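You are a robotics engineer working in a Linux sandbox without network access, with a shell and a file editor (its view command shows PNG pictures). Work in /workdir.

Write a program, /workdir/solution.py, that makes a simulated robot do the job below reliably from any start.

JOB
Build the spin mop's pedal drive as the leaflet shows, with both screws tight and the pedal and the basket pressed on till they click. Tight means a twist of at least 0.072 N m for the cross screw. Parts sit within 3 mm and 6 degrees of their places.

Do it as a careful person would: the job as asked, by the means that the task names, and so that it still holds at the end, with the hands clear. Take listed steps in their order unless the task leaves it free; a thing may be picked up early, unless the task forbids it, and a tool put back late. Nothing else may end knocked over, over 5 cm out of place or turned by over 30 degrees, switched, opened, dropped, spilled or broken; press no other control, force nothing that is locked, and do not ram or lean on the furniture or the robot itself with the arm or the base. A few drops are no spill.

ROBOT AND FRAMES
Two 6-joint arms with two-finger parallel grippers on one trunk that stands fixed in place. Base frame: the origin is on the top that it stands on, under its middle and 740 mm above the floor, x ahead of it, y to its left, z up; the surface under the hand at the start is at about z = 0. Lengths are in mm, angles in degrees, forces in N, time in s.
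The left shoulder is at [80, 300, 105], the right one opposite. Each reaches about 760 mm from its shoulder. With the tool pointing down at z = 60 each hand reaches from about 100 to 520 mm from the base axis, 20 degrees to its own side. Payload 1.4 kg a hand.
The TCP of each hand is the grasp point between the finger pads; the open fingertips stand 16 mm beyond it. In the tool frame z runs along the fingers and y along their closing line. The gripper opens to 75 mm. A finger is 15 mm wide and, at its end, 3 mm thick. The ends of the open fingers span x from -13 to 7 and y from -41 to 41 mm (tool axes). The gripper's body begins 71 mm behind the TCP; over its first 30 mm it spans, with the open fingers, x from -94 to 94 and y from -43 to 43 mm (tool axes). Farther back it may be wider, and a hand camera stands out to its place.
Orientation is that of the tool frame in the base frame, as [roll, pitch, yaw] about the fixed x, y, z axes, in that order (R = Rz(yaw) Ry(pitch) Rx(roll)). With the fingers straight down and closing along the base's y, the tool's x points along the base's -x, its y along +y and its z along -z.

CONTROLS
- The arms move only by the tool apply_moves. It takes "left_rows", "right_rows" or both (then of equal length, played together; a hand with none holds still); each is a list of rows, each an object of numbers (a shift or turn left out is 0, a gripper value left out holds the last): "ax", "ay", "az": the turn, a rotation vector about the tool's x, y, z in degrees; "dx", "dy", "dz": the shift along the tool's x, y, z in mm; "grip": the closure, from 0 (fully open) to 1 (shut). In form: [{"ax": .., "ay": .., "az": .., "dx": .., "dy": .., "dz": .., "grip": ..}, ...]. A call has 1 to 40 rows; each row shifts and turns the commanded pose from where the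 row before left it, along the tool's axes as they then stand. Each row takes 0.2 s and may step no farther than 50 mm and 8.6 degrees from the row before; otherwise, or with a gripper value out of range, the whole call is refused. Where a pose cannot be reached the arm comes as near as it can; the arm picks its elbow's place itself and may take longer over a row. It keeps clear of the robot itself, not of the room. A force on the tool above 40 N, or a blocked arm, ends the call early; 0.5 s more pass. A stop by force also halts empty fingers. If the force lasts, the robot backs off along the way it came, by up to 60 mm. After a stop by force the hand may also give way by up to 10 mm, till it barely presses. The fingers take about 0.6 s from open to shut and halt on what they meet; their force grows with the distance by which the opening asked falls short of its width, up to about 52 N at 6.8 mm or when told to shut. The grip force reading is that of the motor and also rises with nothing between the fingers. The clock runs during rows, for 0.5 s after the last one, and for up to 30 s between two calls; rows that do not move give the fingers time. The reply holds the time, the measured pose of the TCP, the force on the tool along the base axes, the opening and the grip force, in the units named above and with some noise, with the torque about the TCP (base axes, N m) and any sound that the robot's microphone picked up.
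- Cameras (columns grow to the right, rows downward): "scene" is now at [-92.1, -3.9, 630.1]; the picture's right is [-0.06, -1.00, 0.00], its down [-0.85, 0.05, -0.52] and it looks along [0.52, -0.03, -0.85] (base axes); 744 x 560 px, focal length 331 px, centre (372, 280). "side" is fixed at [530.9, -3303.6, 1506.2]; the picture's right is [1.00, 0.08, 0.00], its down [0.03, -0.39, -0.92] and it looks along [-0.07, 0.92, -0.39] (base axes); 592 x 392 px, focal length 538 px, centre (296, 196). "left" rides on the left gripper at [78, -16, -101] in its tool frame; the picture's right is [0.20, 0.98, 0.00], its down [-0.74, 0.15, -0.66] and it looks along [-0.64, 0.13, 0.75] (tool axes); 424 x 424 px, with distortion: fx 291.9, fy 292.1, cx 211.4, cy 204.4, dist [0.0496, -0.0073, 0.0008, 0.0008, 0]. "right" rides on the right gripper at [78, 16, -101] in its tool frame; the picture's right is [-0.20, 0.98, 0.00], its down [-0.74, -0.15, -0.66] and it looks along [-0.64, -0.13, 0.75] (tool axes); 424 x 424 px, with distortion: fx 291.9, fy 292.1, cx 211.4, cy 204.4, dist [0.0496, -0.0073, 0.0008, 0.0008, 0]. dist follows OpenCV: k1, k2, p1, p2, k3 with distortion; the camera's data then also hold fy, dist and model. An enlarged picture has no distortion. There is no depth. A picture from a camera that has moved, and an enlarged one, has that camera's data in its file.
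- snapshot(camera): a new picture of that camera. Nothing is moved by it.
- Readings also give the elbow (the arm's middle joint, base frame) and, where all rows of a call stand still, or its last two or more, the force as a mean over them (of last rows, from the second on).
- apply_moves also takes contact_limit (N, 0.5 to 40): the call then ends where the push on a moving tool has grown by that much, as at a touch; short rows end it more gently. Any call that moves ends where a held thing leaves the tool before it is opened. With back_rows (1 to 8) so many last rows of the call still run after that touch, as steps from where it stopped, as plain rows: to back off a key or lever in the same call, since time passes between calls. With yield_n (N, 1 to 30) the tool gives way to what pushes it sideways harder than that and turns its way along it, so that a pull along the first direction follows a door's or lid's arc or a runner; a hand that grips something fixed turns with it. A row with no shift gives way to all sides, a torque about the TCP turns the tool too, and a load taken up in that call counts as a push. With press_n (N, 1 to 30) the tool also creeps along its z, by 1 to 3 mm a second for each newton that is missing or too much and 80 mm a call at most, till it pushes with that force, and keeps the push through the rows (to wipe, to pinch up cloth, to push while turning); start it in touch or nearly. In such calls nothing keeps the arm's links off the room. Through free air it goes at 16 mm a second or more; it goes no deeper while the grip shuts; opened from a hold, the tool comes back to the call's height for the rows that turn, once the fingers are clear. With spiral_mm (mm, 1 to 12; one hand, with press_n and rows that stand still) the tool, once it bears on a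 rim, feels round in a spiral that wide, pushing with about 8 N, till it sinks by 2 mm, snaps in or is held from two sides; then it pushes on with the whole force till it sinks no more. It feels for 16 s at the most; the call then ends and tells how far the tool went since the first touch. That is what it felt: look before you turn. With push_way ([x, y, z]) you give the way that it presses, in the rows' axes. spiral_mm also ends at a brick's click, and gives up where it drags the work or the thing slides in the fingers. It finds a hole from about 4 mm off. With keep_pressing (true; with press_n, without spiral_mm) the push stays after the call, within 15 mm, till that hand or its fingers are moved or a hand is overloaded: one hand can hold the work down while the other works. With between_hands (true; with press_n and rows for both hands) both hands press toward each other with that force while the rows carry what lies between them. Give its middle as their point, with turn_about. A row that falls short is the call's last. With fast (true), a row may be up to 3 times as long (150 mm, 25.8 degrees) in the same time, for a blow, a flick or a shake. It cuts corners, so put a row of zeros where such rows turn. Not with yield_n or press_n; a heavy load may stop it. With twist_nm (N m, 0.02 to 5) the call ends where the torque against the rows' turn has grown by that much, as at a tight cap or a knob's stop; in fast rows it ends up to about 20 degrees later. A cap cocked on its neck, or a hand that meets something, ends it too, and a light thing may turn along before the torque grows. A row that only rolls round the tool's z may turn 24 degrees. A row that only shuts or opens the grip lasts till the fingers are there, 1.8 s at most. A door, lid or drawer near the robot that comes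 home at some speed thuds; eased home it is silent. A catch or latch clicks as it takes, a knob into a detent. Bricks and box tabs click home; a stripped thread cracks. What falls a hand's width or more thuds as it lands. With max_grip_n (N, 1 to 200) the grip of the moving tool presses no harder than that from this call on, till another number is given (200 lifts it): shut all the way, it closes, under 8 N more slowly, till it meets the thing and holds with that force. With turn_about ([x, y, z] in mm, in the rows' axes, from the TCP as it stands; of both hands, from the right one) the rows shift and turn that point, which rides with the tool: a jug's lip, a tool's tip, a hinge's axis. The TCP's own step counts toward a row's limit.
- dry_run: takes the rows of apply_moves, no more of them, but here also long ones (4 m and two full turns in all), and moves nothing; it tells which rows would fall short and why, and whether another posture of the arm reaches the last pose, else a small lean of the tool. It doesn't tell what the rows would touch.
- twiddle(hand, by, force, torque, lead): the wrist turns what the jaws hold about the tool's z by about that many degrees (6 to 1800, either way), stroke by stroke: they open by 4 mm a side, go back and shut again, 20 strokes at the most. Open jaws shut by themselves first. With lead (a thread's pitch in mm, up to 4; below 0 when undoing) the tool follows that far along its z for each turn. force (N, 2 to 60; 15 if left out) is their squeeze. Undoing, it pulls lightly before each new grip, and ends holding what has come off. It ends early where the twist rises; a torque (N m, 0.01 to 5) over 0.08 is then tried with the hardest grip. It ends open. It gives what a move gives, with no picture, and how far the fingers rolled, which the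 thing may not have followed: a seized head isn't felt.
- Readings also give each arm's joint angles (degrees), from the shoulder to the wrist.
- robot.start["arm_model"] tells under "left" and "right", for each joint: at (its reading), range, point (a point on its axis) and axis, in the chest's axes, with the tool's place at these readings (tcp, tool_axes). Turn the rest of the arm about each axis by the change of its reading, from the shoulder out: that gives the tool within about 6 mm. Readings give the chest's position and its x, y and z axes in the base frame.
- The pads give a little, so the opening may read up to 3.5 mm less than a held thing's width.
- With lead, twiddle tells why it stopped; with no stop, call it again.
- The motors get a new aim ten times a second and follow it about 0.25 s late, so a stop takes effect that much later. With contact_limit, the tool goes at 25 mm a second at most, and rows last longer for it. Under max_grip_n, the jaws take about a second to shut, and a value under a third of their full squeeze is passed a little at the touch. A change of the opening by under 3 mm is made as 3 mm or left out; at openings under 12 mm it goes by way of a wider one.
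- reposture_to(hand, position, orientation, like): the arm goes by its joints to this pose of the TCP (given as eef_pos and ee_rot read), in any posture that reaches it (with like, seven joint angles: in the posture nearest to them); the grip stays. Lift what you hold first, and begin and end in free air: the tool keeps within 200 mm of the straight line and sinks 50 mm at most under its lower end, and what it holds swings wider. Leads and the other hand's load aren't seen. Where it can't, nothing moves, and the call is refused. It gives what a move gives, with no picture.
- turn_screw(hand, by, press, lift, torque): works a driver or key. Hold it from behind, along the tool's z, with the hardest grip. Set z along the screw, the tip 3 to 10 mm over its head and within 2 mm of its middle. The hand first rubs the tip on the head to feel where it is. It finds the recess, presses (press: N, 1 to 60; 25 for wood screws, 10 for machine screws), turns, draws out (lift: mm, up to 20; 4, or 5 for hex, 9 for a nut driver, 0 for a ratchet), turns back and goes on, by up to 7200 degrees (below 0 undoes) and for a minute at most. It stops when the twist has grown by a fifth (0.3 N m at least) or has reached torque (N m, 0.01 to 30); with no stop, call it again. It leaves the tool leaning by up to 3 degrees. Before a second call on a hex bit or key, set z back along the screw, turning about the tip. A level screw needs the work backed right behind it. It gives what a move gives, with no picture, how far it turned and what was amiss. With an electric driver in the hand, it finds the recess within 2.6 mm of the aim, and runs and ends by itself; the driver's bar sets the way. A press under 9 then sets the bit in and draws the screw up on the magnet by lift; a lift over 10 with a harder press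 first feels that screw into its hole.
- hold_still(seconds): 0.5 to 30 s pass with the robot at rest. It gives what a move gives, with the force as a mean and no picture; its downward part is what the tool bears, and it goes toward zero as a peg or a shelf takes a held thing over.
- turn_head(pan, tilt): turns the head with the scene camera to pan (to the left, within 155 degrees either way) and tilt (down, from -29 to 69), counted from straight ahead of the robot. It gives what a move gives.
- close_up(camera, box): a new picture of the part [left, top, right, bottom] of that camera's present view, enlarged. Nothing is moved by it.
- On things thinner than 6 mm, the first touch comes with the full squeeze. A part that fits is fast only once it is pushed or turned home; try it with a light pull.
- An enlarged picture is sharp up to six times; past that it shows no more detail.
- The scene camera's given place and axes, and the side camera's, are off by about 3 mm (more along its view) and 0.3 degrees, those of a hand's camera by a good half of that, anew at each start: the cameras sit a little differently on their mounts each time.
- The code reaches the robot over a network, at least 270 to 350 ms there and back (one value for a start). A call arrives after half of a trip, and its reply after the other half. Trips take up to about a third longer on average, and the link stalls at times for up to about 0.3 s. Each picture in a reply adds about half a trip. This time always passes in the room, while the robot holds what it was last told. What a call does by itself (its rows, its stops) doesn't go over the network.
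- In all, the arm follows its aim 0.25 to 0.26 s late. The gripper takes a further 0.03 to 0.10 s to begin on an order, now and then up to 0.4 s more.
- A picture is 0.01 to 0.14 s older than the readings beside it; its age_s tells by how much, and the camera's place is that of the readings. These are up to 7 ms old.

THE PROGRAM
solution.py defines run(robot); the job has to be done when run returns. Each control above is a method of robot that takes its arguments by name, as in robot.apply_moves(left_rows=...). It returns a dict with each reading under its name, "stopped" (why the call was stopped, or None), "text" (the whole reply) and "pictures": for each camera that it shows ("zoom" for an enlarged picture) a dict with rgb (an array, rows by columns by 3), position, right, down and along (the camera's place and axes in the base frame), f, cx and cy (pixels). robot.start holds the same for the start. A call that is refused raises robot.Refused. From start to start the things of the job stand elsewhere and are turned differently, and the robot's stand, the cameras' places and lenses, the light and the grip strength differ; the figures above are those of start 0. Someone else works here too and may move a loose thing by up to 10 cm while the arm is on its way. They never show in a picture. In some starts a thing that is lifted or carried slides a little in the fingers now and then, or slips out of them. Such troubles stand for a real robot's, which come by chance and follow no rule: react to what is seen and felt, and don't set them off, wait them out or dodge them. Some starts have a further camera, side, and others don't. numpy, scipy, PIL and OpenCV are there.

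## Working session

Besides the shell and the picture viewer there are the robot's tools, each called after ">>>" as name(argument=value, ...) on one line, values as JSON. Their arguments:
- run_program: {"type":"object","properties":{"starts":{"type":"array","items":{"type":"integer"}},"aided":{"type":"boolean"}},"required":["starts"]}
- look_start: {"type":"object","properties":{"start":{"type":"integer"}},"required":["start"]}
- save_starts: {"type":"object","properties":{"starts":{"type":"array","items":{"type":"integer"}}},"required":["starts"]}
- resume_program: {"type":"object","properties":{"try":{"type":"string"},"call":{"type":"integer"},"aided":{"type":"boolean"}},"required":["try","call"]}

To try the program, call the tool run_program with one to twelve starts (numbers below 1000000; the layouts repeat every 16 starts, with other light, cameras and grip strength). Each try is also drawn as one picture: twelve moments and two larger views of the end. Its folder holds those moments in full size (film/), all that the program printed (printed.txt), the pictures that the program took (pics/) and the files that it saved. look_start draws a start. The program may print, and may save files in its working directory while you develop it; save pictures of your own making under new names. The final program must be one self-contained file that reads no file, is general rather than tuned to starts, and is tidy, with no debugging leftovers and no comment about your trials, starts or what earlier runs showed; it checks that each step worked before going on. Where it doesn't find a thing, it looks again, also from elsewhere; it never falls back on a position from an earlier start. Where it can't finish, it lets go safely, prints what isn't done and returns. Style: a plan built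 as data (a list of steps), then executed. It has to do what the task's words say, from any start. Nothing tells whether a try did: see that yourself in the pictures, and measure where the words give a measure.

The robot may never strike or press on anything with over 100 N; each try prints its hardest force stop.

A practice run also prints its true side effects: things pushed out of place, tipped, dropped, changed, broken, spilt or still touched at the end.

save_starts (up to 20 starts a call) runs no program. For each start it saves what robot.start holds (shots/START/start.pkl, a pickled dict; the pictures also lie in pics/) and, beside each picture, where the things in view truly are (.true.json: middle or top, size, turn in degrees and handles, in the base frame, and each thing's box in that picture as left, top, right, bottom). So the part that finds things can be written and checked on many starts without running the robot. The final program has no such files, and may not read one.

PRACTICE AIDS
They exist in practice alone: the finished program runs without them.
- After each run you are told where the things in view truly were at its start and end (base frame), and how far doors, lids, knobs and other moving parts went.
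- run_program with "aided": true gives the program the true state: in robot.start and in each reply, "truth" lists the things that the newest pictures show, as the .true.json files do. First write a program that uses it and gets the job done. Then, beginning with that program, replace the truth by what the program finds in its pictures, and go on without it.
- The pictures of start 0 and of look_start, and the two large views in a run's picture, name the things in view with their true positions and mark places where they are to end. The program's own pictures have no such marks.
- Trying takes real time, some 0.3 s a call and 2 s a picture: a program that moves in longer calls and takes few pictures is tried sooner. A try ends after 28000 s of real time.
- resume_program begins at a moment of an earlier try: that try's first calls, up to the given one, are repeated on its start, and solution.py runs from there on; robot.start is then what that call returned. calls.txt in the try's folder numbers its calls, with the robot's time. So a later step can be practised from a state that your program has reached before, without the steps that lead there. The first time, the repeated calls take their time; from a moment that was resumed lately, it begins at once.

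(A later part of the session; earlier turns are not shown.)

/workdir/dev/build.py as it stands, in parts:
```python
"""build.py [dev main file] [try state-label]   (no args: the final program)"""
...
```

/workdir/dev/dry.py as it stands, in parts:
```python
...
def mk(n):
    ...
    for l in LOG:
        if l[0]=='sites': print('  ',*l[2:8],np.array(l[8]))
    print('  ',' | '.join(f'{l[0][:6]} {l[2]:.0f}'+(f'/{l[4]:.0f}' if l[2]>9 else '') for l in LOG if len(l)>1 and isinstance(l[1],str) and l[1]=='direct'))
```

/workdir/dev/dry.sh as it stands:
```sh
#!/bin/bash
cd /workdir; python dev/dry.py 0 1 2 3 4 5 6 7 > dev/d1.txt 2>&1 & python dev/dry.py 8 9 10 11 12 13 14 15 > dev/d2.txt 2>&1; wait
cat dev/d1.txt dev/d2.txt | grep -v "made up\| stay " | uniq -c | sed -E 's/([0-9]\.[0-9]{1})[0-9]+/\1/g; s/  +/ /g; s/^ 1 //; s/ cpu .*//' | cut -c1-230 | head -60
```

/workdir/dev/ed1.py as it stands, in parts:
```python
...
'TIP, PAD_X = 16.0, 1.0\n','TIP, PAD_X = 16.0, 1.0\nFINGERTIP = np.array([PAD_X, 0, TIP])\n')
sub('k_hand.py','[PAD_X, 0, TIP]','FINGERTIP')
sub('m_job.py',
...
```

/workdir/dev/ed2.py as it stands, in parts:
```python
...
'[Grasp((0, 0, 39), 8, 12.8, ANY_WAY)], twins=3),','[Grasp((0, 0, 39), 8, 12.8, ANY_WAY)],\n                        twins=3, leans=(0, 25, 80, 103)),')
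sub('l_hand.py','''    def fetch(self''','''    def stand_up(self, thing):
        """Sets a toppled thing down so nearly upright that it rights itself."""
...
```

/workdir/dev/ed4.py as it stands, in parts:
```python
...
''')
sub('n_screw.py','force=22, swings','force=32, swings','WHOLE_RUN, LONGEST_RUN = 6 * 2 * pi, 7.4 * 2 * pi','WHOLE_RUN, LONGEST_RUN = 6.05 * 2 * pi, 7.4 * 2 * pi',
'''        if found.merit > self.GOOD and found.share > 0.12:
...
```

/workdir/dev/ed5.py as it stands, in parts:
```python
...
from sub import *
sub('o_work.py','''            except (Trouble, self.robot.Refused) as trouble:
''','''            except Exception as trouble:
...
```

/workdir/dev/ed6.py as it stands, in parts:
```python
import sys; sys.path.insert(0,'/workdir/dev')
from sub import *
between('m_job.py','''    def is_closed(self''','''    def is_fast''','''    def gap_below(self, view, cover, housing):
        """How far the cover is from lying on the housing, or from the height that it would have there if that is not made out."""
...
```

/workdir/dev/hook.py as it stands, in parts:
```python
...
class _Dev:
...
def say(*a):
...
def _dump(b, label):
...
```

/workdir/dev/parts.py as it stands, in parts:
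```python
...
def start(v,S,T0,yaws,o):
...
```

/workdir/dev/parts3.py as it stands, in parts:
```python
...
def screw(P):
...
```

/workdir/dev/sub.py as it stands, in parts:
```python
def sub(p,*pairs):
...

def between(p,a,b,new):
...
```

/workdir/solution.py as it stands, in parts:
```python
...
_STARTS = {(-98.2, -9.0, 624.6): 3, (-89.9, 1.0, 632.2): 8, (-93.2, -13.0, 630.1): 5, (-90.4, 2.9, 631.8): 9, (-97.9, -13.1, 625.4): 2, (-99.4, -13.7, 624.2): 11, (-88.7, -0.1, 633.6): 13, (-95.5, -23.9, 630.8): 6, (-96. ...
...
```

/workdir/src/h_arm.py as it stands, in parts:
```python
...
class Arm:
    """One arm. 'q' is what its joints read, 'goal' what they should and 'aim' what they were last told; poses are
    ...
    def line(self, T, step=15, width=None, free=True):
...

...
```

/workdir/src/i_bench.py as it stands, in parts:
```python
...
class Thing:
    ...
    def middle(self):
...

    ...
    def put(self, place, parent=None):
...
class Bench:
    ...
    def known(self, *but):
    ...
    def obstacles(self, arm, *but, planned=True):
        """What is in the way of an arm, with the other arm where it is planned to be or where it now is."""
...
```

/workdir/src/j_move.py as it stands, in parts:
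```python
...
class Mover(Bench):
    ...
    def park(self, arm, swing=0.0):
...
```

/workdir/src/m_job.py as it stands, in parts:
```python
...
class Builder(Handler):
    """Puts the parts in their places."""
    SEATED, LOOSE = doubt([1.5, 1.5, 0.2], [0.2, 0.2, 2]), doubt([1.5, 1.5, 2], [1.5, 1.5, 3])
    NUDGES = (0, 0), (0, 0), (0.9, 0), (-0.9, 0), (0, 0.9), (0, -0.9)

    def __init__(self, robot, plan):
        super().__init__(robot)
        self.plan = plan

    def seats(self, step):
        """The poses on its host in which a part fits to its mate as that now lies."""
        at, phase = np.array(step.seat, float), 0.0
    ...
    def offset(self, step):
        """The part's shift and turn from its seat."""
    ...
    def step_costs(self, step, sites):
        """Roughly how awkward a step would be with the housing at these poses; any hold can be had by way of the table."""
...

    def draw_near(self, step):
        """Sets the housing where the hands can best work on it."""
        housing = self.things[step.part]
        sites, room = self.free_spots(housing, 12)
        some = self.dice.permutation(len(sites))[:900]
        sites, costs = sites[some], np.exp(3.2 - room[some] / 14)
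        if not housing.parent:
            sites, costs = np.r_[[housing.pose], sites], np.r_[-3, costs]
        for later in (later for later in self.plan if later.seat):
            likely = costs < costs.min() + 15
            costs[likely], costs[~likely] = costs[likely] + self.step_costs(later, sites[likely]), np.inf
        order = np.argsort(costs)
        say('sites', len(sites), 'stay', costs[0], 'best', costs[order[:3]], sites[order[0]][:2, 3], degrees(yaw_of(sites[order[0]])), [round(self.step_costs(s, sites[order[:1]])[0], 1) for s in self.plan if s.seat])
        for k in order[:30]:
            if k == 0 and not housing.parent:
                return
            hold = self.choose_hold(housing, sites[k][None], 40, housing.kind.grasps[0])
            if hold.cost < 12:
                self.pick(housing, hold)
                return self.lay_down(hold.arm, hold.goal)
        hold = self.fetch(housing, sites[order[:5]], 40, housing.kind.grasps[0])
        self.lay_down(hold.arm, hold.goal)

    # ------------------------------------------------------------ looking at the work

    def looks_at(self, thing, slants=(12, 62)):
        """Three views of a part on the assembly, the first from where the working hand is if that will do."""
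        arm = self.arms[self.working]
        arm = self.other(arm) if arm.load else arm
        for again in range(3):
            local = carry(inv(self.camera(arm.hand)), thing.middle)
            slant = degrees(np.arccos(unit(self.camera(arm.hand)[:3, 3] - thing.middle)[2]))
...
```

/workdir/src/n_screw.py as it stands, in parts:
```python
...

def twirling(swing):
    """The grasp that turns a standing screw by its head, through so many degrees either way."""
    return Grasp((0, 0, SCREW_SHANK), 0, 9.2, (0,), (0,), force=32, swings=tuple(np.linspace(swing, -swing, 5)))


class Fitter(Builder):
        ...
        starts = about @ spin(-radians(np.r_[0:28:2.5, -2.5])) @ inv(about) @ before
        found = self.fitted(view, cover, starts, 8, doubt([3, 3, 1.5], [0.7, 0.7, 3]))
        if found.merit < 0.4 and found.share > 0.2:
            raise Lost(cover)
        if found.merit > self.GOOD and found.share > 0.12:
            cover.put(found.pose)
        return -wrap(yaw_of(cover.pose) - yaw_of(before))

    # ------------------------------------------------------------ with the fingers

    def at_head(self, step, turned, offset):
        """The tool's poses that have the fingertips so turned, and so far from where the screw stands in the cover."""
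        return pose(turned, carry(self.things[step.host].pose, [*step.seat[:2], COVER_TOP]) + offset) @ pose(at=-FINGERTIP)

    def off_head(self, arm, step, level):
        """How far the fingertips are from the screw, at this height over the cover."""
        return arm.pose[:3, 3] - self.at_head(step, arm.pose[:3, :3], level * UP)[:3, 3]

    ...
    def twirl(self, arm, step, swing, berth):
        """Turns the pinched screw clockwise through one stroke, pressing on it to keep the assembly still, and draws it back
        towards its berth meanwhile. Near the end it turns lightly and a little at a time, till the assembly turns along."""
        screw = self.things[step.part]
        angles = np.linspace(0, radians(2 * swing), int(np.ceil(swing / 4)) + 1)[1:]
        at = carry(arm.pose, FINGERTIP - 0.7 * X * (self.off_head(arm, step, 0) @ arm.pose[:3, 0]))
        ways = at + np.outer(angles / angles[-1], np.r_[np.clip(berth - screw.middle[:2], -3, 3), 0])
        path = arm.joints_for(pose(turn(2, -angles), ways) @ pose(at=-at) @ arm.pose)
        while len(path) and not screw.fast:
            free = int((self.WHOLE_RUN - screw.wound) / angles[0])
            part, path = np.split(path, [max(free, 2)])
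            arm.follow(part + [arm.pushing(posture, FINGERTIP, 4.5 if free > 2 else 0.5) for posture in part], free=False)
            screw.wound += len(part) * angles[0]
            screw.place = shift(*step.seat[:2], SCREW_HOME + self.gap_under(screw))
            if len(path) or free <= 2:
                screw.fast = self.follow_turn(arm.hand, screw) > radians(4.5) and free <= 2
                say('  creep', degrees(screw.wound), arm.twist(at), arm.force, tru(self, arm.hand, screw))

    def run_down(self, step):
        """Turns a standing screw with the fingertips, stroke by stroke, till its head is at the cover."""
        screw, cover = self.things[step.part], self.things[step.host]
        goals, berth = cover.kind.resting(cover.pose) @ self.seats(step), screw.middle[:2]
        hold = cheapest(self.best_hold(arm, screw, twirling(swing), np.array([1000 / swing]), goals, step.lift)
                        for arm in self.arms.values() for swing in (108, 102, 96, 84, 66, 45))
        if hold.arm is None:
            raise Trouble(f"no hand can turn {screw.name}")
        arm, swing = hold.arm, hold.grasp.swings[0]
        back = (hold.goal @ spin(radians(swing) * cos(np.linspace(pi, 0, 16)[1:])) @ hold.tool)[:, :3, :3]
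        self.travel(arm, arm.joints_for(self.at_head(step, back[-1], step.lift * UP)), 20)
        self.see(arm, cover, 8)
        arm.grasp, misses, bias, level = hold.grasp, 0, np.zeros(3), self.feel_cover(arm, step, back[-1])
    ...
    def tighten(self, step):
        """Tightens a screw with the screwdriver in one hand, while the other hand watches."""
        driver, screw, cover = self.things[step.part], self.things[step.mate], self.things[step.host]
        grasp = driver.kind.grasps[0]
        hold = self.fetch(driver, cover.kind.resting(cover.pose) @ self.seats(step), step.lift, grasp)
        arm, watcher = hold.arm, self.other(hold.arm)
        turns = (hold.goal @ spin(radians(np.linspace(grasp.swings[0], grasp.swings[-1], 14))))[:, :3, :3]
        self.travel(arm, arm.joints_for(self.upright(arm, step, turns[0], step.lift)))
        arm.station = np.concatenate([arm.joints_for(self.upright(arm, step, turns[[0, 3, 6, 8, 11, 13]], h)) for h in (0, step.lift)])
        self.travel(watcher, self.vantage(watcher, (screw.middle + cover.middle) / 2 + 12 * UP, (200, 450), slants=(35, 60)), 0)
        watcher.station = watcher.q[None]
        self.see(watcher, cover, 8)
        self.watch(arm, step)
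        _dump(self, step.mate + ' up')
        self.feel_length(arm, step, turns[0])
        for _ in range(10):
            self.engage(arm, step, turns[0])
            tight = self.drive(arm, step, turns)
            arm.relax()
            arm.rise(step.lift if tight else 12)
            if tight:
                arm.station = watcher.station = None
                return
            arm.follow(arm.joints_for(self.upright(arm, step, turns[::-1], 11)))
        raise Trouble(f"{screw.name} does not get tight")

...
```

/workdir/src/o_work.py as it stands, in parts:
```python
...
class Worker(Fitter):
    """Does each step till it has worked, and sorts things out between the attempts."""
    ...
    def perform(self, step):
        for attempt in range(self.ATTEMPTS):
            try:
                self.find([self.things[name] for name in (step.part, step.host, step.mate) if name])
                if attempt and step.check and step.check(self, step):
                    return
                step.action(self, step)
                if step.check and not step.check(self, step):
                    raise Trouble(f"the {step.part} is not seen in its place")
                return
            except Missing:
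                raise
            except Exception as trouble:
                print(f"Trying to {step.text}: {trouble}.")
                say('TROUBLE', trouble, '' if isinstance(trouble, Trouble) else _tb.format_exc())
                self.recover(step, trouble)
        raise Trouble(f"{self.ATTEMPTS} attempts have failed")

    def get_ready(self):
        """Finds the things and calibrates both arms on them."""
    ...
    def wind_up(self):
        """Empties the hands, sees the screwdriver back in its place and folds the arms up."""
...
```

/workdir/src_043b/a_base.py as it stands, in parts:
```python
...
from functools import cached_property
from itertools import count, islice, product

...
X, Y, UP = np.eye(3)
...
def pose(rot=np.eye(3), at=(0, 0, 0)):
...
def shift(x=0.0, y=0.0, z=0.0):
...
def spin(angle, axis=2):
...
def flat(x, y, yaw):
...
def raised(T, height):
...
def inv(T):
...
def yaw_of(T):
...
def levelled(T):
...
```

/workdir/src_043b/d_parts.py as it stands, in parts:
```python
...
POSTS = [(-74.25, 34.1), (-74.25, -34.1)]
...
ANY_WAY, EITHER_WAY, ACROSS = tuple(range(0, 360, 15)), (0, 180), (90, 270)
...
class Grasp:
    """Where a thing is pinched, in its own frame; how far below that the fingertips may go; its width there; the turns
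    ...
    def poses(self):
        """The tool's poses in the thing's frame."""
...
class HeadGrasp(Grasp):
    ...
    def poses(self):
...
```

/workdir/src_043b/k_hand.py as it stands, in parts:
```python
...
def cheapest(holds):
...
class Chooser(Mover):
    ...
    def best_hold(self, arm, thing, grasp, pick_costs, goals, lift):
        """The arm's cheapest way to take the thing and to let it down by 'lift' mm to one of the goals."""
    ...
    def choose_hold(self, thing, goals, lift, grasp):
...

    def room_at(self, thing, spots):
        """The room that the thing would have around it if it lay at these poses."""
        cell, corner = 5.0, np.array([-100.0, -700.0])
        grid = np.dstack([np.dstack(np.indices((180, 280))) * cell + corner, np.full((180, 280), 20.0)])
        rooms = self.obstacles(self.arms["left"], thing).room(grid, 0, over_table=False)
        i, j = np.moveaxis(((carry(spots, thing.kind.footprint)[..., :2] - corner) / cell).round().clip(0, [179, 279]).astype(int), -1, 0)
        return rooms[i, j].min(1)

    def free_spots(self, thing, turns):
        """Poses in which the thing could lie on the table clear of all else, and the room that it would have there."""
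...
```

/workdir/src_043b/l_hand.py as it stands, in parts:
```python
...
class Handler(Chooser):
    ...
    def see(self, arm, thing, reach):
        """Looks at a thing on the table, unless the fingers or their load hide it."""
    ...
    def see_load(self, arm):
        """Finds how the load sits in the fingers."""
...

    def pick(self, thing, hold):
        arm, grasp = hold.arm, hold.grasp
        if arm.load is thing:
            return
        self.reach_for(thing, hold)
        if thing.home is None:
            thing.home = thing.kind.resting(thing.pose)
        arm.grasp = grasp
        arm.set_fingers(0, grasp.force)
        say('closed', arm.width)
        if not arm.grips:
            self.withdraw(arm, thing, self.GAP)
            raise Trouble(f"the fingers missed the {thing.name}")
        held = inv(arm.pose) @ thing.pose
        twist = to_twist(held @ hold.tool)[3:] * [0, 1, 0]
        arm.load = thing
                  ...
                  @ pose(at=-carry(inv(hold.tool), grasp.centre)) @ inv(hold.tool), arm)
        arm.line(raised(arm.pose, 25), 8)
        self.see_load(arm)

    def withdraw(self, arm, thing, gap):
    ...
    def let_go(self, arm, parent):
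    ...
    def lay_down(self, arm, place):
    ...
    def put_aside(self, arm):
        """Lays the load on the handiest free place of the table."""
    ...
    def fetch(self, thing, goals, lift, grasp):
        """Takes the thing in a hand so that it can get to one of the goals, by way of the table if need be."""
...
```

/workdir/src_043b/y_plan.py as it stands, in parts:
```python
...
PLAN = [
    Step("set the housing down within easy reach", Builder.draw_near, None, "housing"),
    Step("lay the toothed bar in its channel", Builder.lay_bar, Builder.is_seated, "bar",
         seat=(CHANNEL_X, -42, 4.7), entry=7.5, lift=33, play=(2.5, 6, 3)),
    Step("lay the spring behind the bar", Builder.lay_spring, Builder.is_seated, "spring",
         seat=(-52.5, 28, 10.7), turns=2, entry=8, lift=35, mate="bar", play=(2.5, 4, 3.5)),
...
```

```bash
cd /workdir && cat > dev/ed7.py <<'E'
import sys; sys.path.insert(0,'/workdir/dev')
from sub import *
sub('k_hand.py','''    def room_at(self, thing, spots):
        """The room that the thing would have around it if it lay at these poses."""''','''    def room_at(self, thing, spots, *but):
        """The room that the thing would have around it if it lay at these poses."""''',
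'self.obstacles(self.arms["left"], thing).room','self.obstacles(self.arms["left"], thing, *but).room','return rooms[i, j].min(1)','return rooms[i, j].min(-1)')
sub('l_hand.py','''    def pick(self, thing, hold):
        arm, grasp = hold.arm, hold.grasp
        if arm.load is thing:
            return
        self.reach_for''','''    def seize(self, thing, hold):
        arm, grasp = hold.arm, hold.grasp
        self.reach_for''','''        arm.line(raised(arm.pose, 25), 8)
        self.see_load(arm)
''','''
    def pick(self, thing, hold):
        if hold.arm.load is not thing:
            self.seize(thing, hold)
            hold.arm.line(raised(hold.arm.pose, 25), 8)
            self.see_load(hold.arm)
''')
between('m_job.py','''    def draw_near(''','''    # ------------------------------------------------------------ looking at the work''','''    def room_for_work(self, sites, *but):
        housing = self.things["housing"]
        return self.room_at(housing, sites, *but, *(thing for thing in self.known() if thing.root is housing.root))

    def ranked(self, step, sites, costs):
        """The order in which sites of the housing suit the steps from this one on, given their costs so far.
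        They must still do when the assembly has turned along with its screws."""
        steps = [later for later in dropwhile(lambda done: done.text != step.text, self.plan) if later.seat]
        screwing = [k for k, later in enumerate(steps) if later.host == "cover" and not later.entry] + [len(steps)]
        spun = sites @ flat(POSTS[0][0], 0, -self.SPIN * (len(screwing) - 1)) @ shift(-POSTS[0][0])
        costs = costs + np.exp(2 - self.room_for_work(spun, *(self.things[later.part] for later in steps[:screwing[0]])) / 14)
        for k, later in enumerate(steps):
            likely = costs < costs.min() + 15
            costs[likely] += np.max([self.step_costs(later, poses[likely]) for poses in (sites, spun)[:1 + (k > screwing[0])]], axis=0)
            costs[~likely] = np.inf
        order = np.argsort(costs)
        say('sites', len(sites), 'stay', costs[0], 'best', costs[order[:3]], sites[order[0]][:2, 3], degrees(yaw_of(sites[order[0]])), [round(float(self.step_costs(s, sites[order[:1]])[0]), 1) for s in steps])
        return order

    def draw_near(self, step):
        """Sets the housing where the hands can best work on it."""
        housing = self.things[step.part]
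        sites, room = self.free_spots(housing, 12)
        some = self.dice.permutation(len(sites))[:900]
        sites, costs = sites[some], np.exp(3.2 - room[some] / 14)
        if not housing.parent:
            sites, costs = np.r_[[housing.pose], sites], np.r_[-3, costs]
        order = self.ranked(step, sites, costs)
        for k in order[:30]:
            if k == 0 and not housing.parent:
                return
            hold = self.choose_hold(housing, sites[k][None], 40, housing.kind.grasps[0])
            if hold.cost < 12:
                self.pick(housing, hold)
                return self.lay_down(hold.arm, hold.goal)
        hold = self.fetch(housing, sites[order[:5]], 40, housing.kind.grasps[0])
        self.lay_down(hold.arm, hold.goal)

    def slide_work(self, step):
        """Slides the assembly over the table, by its cover or a post, to a place nearby that suits the steps from this one on."""
        for arm in self.arms.values():
            if arm.load:
                self.put_aside(arm)
        work = self.things["housing"].root
        moves = self.dice.uniform(-1, 1, (1500, 3)) * [130, 130, 1] * self.dice.uniform(0.3, 1, (1500, 1))
        ways = flat(*(np.r_[work.pose[:2, 3], yaw_of(work.pose)] + np.linspace(0, 1, 7)[:, None] * moves[:, None]).T)
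        room = np.array([self.room_for_work(poses) for poses in ways])
        clear = np.flatnonzero(room.min(0) >= min(room[0, 0], 10))[:700]
        sites, costs = ways[-1, clear], np.exp(3.2 - room[-1, clear] / 14) + norm(moves[clear] * [1, 1, 100], axis=1) / 60
        grasps = work.kind.grasps if work.name == "cover" else [Grasp((*at, 31.5), 3.5, 12, ANY_WAY, force=52) for at in POSTS]
        picks = self.ways(work, grasps)
        for site in sites[self.ranked(step, sites, costs)[:30]] if len(sites) else ():
            hold = cheapest(self.best_hold(arm, work, grasp, cost, site[None] @ work.kind.lie, 12) for (arm, grasp), cost in picks.items())
            if hold.cost < 15:
                self.seize(work, hold)
                with suppress(Trouble):
                    hold.arm.line(raised(hold.goal, -2.5) @ inv(work.place), 6, free=False)
                self.let_go(hold.arm, None)
                return self.see(hold.arm, work, 12)

''')
sub('m_job.py','''    NUDGES = ''','''    SPIN = radians(7)
    NUDGES = ''','''    """Puts the parts in their places."""''','''    """Puts the parts in their places. SPIN is how far the assembly turns along whenever a screw comes to its end."""''')
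sub('a_base.py','count, islice','count, dropwhile, islice')
sub('o_work.py','''                step.action(self, step)
''','''                if attempt % 3 == 2:
                    self.slide_work(step)
                step.action(self, step)
''')
sub('n_screw.py','''def twirling(swing):''','''def twirling(swing, tilts=(0,)):''','0, 9.2, (0,), (0,), force','0, 9.2, (0,), tilts, force',
'twirling(swing), np.array([1000 / swing]), goals','twirling(swing, (0, 6, -6)), 1000 / swing + np.array([0, 4, 4]), goals',
'''    # ------------------------------------------------------------ with the fingers
''','''    def make_room(self, step, screw):
        """Sees to it that the assembly can turn along with a screw without pushing anything."""
        about = pose(at=screw.middle)
        if self.room_for_work(about @ spin(-1.5 * self.SPIN) @ inv(about) @ self.things["housing"].pose) < 0:
            self.slide_work(step)

    # ------------------------------------------------------------ with the fingers
''','''        goals, berth = cover''','''        self.make_room(step, screw)
        goals, berth = cover''','''        grasp = driver.kind.grasps[0]
''','''        self.make_room(step, screw)
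        grasp = driver.kind.grasps[0]
''','np.split(path, [max(free, 2)])','np.split(path, [max(free, 1)])','4.5 if free > 2','4.5 if free > 1','len(path) or free <= 2','len(path) or free <= 1','radians(4.5) and free <= 2','radians(3.2) and free <= 1')
sub('dev/dry.py',"if l[0]=='sites': print('  ',*l[2:8],np.array(l[8]))","if l[0]=='sites': print('  site',l[6].round(),round(l[7]),l[5][0].round(),end='')")
E
python dev/ed7.py; dev/dry.sh; grep -h cpu dev/d1.txt | head -3
```

```text
0 rows 5150
site [375. -55.] -30 68.0 bar 8 | spring 7 | yellow 1 | spindl 1 | white 2 | cover 3 | screw 8 | screw 8 | screwd 7 | screwd 4 | screwd 3 | pedal 2 | basket 2
1 rows 5761
site [360. 211.] 180 75.0 bar 5 | spring 7 | yellow 1 | spindl 3 | white 1 | cover 3 | screw 19/16 | screw 8 | screw 8 | screwd 6 | screwd 4 | screwd 2 | pedal inf/9 | pedal 2 | basket inf/7 | basket 2
2 rows 5510
site [ 355. -135.] 120 83.0 bar 6 | spring 7 | yellow 3 | spindl 2 | white 1 | cover 2 | screw inf/16 | screw 8 | screw inf/18 | screw 8 | screwd 13/14 | screwd 8 | screwd 1 | pedal 3 | basket 2
3 rows 5826
site [180. -9.] 180 73.0 bar 4 | spring 7 | yellow 1 | spindl 1 | white 1 | cover 3 | screw inf/21 | screw 8 | screw inf/16 | screw 8 | screwd 12/13 | screwd 8 | screwd 1 | pedal 10/9 | pedal 2 | basket 2
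4 rows 6075
site [345. 425.] -120 120.0 bar 4 | spring inf/13 | spring 5 | yellow 1 | spindl 1 | white 1 | cover inf/10 | cover 2 | screw 9 | screw 12/16 | screwd inf/14 | screwd 6 | screwd 4 | screwd inf/9 | screwd 3 | pedal inf/8 | pedal 2 
5 rows 5183
site [400. -11.] 0 78.0 bar 4 | spring 7 | yellow 2 | spindl 2 | white 1 | cover 5 | screw inf/17 | screw 8 | screw 10/16 | screwd 9 | screwd 9/12 | screwd 1 | pedal 5 | basket 3
6 rows 5559
site [ 379. -222.] -111 78.0 bar 4 | spring 7 | yellow 2 | spindl 2 | white 1 | cover inf/7 | cover 2 | screw 28/16 | screw 8 | screw 15/15 | screwd 7 | screwd 5 | screwd 2 | pedal inf/9 | pedal 2 | basket 2
7 rows 5204
site [ 380. -101.] 114 82.0 bar 5 | spring 7 | yellow 1 | spindl 3 | white 3 | cover inf/8 | cover 2 | screw 10/16 | screw inf/17 | screw 9 | screwd 12/14 | screwd 8 | screwd 1 | pedal 6 | basket 3
8 rows 5230
site [372. 17.] -87 71.0 bar 4 | spring 7 | yellow 2 | spindl 1 | white 2 | cover inf/7 | cover 2 | screw 8 | screw inf/16 | screw 8 | screwd 8 | screwd 7 | screwd 1 | pedal 2 | basket 2
9 rows 5559
site [395. -75.] -30 79.0 bar 7 | spring 7 | yellow 1 | spindl 2 | white 2 | cover 3 | screw inf/16 | screw 8 | screw 9/16 | screwd 10/12 | screwd 12/11 | screwd 6 | screwd inf/9 | screwd 2 | pedal 5 | basket 3
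Trying to lay the toothed bar in its channel: the right hand cannot reach that far.
10 rows 4747
site [415. -95.] -30 76.0 bar 6 | bar 3 | spring 7 | yellow 1 | spindl 2 | white 1 | cover 5 | screw 8 | screw 9/16 | screwd 9/12 | screwd 10/12 | screwd 1 | pedal 2 | basket 2
11 rows 5552
site [ 340. -149.] 180 73.0 bar 4 | spring 7 | yellow 2 | spindl 1 | white 1 | cover inf/7 | cover 2 | screw 7 | screw inf/18 | screw 7 | screwd 9 | screwd 6 | screwd 1 | pedal 4 | basket 2
12 rows 5374
site [345. 25.] 30 71.0 bar 4 | spring 6 | yellow 1 | spindl 2 | white 1 | cover 2 | screw 12/16 | screw 9 | screwd 11/13 | screwd 13/12 | screwd 6 | screwd 5 | pedal 2 | basket 3
13 rows 5172
site [380. -51.] 0 75.0 bar 4 | spring 7 | yellow 1 | spindl 2 | white 1 | cover 4 | screw inf/16 | screw 8 | screw 9/16 | screwd 10/12 | screwd 11/12 | screwd 1 | pedal 3 | basket 2
14 rows 5425
site [405. 35.] -60 75.0 bar 6 | spring 7 | yellow 1 | spindl 2 | white 1 | cover 4 | screw 7 | screw 19/16 | screw 8 | screwd inf/14 | screwd 6 | screwd 4 | screwd inf/9 | screwd 3 | pedal 3 | basket 3
15 rows 5136
site [325. 55.] -60 73.0 bar 4 | spring 7 | yellow 1 | spindl 2 | white 3 | cover 4 | screw inf/16 | screw 8 | screw 11/16 | screwd 9/12 | screwd 8 | screwd 1 | pedal 2 | basket 2
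0 rows 5150 cpu [2, 0, 0, 0, 0, 0, 0, 0, 0, 0, 0, 0, 0, 0, 0, 0]
1 rows 5761 cpu [3, 0, 0, 0, 0, 0, 0, 2, 0, 0, 0, 1, 0, 0, 1, 1]
2 rows 5510 cpu [2, 0, 0, 0, 0, 0, 0, 2, 2, 0, 0, 2, 1, 0, 0, 0]
```

```bash
cd /workdir && cat > dev/dry2.py <<'E'
# dry runs with one thing moved by someone, and with a miscalibrated arm
from dry import *
import io, contextlib
for n in range(int(sys.argv[1]),int(sys.argv[2])):
    rng=np.random.default_rng(n); out=io.StringIO(); LOG.clear(); slides=[]
    with contextlib.redirect_stdout(out):
        b=mk(n%16); b.dice=np.random.default_rng(n); at=rng.integers(1,16); sw=b.slide_work
        def sl(step):
            p=b.things['housing'].pose.copy(); sw(step); slides.append(f"{step.text[:14]} {norm(b.things['housing'].pose[:2,3]-p[:2,3]):.0f}mm")
        b.slide_work=sl
        try:
            for a in b.arms.values(): b.park(a)
            for k,st in enumerate(PLAN):
                if k==at:
                    t=b.things['housing'].root if rng.random()<.7 else b.things[st.part].root; what=t.name+' not'
                    for _ in range(200*(not t.parent)):
                        d=rng.uniform(50,100); h=rng.uniform(0,7); c=pose(at=t.middle); T=shift(d*cos(h),d*sin(h))@c@spin(rng.uniform(-.45,.45))@inv(c)@t.pose
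                        if (b.room_for_work(levelled(T)) if t is b.things['housing'].root else b.room_at(t,T,b.things['spring']))>10: t.put(T); what=f'{t.name} to {t.middle[:2].round()}'; break
                b.perform(st)
            b.wind_up()
        except Trouble as e: print('GAVE UP',st.text,e)
    from itertools import groupby
    print(n,n%16,'step',at,what,slides,*[f'\n     {len(list(g))}x {l[:110]}' for l,g in groupby(l for l in out.getvalue().splitlines() if 'made up' not in l)],flush=True)
    for l in LOG:
        if l[0]=='TROUBLE' and l[2]: print(l[2][-400:]); break
E
python dev/dry2.py 0 32 > dev/d1.txt 2>&1 & python dev/dry2.py 32 64 > dev/d2.txt 2>&1; wait; cat dev/d1.txt dev/d2.txt | grep -v "\[\] *$" | cut -c1-170 | head -70
```

```text
     1x Trying to lay the toothed bar in its channel: the right hand cannot reach that far.
11 11 step 3 housing to [ 418. -106.] ['run screw 2 do 67mm'] 
     2x Trying to run screw 2 down: no hand can turn screw 2.
14 14 step 3 housing to [463.  -0.] ['run screw 1 do 71mm'] 
     2x Trying to run screw 1 down: no hand can turn screw 1.
24 8 step 6 housing to [418. -30.] ['run screw 1 do 50mm'] 
     2x Trying to run screw 1 down: no hand can turn screw 1.
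     1x Trying to lay the toothed bar in its channel: the right hand cannot reach that far.
27 11 step 1 housing to [ 429. -116.] ['run screw 2 do 73mm']
40 8 step 9 cover to [340.  58.] ['tighten screw  75mm']
42 10 step 2 housing to [397. -47.] ['tighten screw  69mm'] 
     1x Trying to lay the toothed bar in its channel: the right hand cannot reach that far.
46 14 step 8 cover to [383. -23.] ['run screw 2 do 55mm']
     1x Trying to lay the toothed bar in its channel: the right hand cannot reach that far.
```

```bash
cd /workdir && cat > dev/m17.py <<'E'
def rel(b,step):
    x=b.offset(step); return np.r_[x[:3],degrees(x[3:])].round(1)
def tru(b,cam,screw):
    if not _Dev.last: return ''
    T=_Dev.last; c=[t for t in T if t['name']=='gear cover']; s=[t for t in T if t['name'].startswith('cross screw') and 'driver' not in t['name'] and norm(np.array(t['centre'][:2])-screw.middle[:2])<30]
    return (s and c and round((s[0]['yaw']-c[0]['yaw'])%360)),c and c[0]['yaw'],s and s[0]['centre']

def run(robot):
    n=_STARTS.get(tuple(map(float,robot.start['pictures']['scene']['position'])),100); say('start',n); _Dev.cap=1200; _Dev.wall=55
    b=Worker(robot,PLAN); b.get_ready(); b.ATTEMPTS=4
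    steps=[0,1,4,6,14,15] if n in (5,6,9,10,12) else [0,1,4,6,15,14] if n==13 else [0,6,7,9,11,13] if n in (0,1,3) else [0,6,8,10,12,13]
    if n in (6,10):
        push=Arm.push; Arm.push=lambda s,*a: None if s.load else push(s,*a)
    for k in steps:
        step=PLAN[k]
        if step.mate=='yellow gear' or k==2 and 1 not in steps: step=replace(step,mate=None)
        _dump(b,f'{k} {step.part}')
        try:
            if (n,k) in ((1,7),(12,6)): b.slide_work(step); say('SLID')
            b.perform(step)
        except Trouble as t:
            print('GAVE UP at',k,t); say('GAVE UP',t); b.wind_up()
            if k in (6,7,8): break
    _dump(b,'end'); print('END'); b.wind_up()
E
python dev/build.py m17.py && rm -rf src_044 && cp -r src src_044; df -h /workdir | tail -1
```

```text
/dev/vda        252G  4.1G   78G   5% /
```

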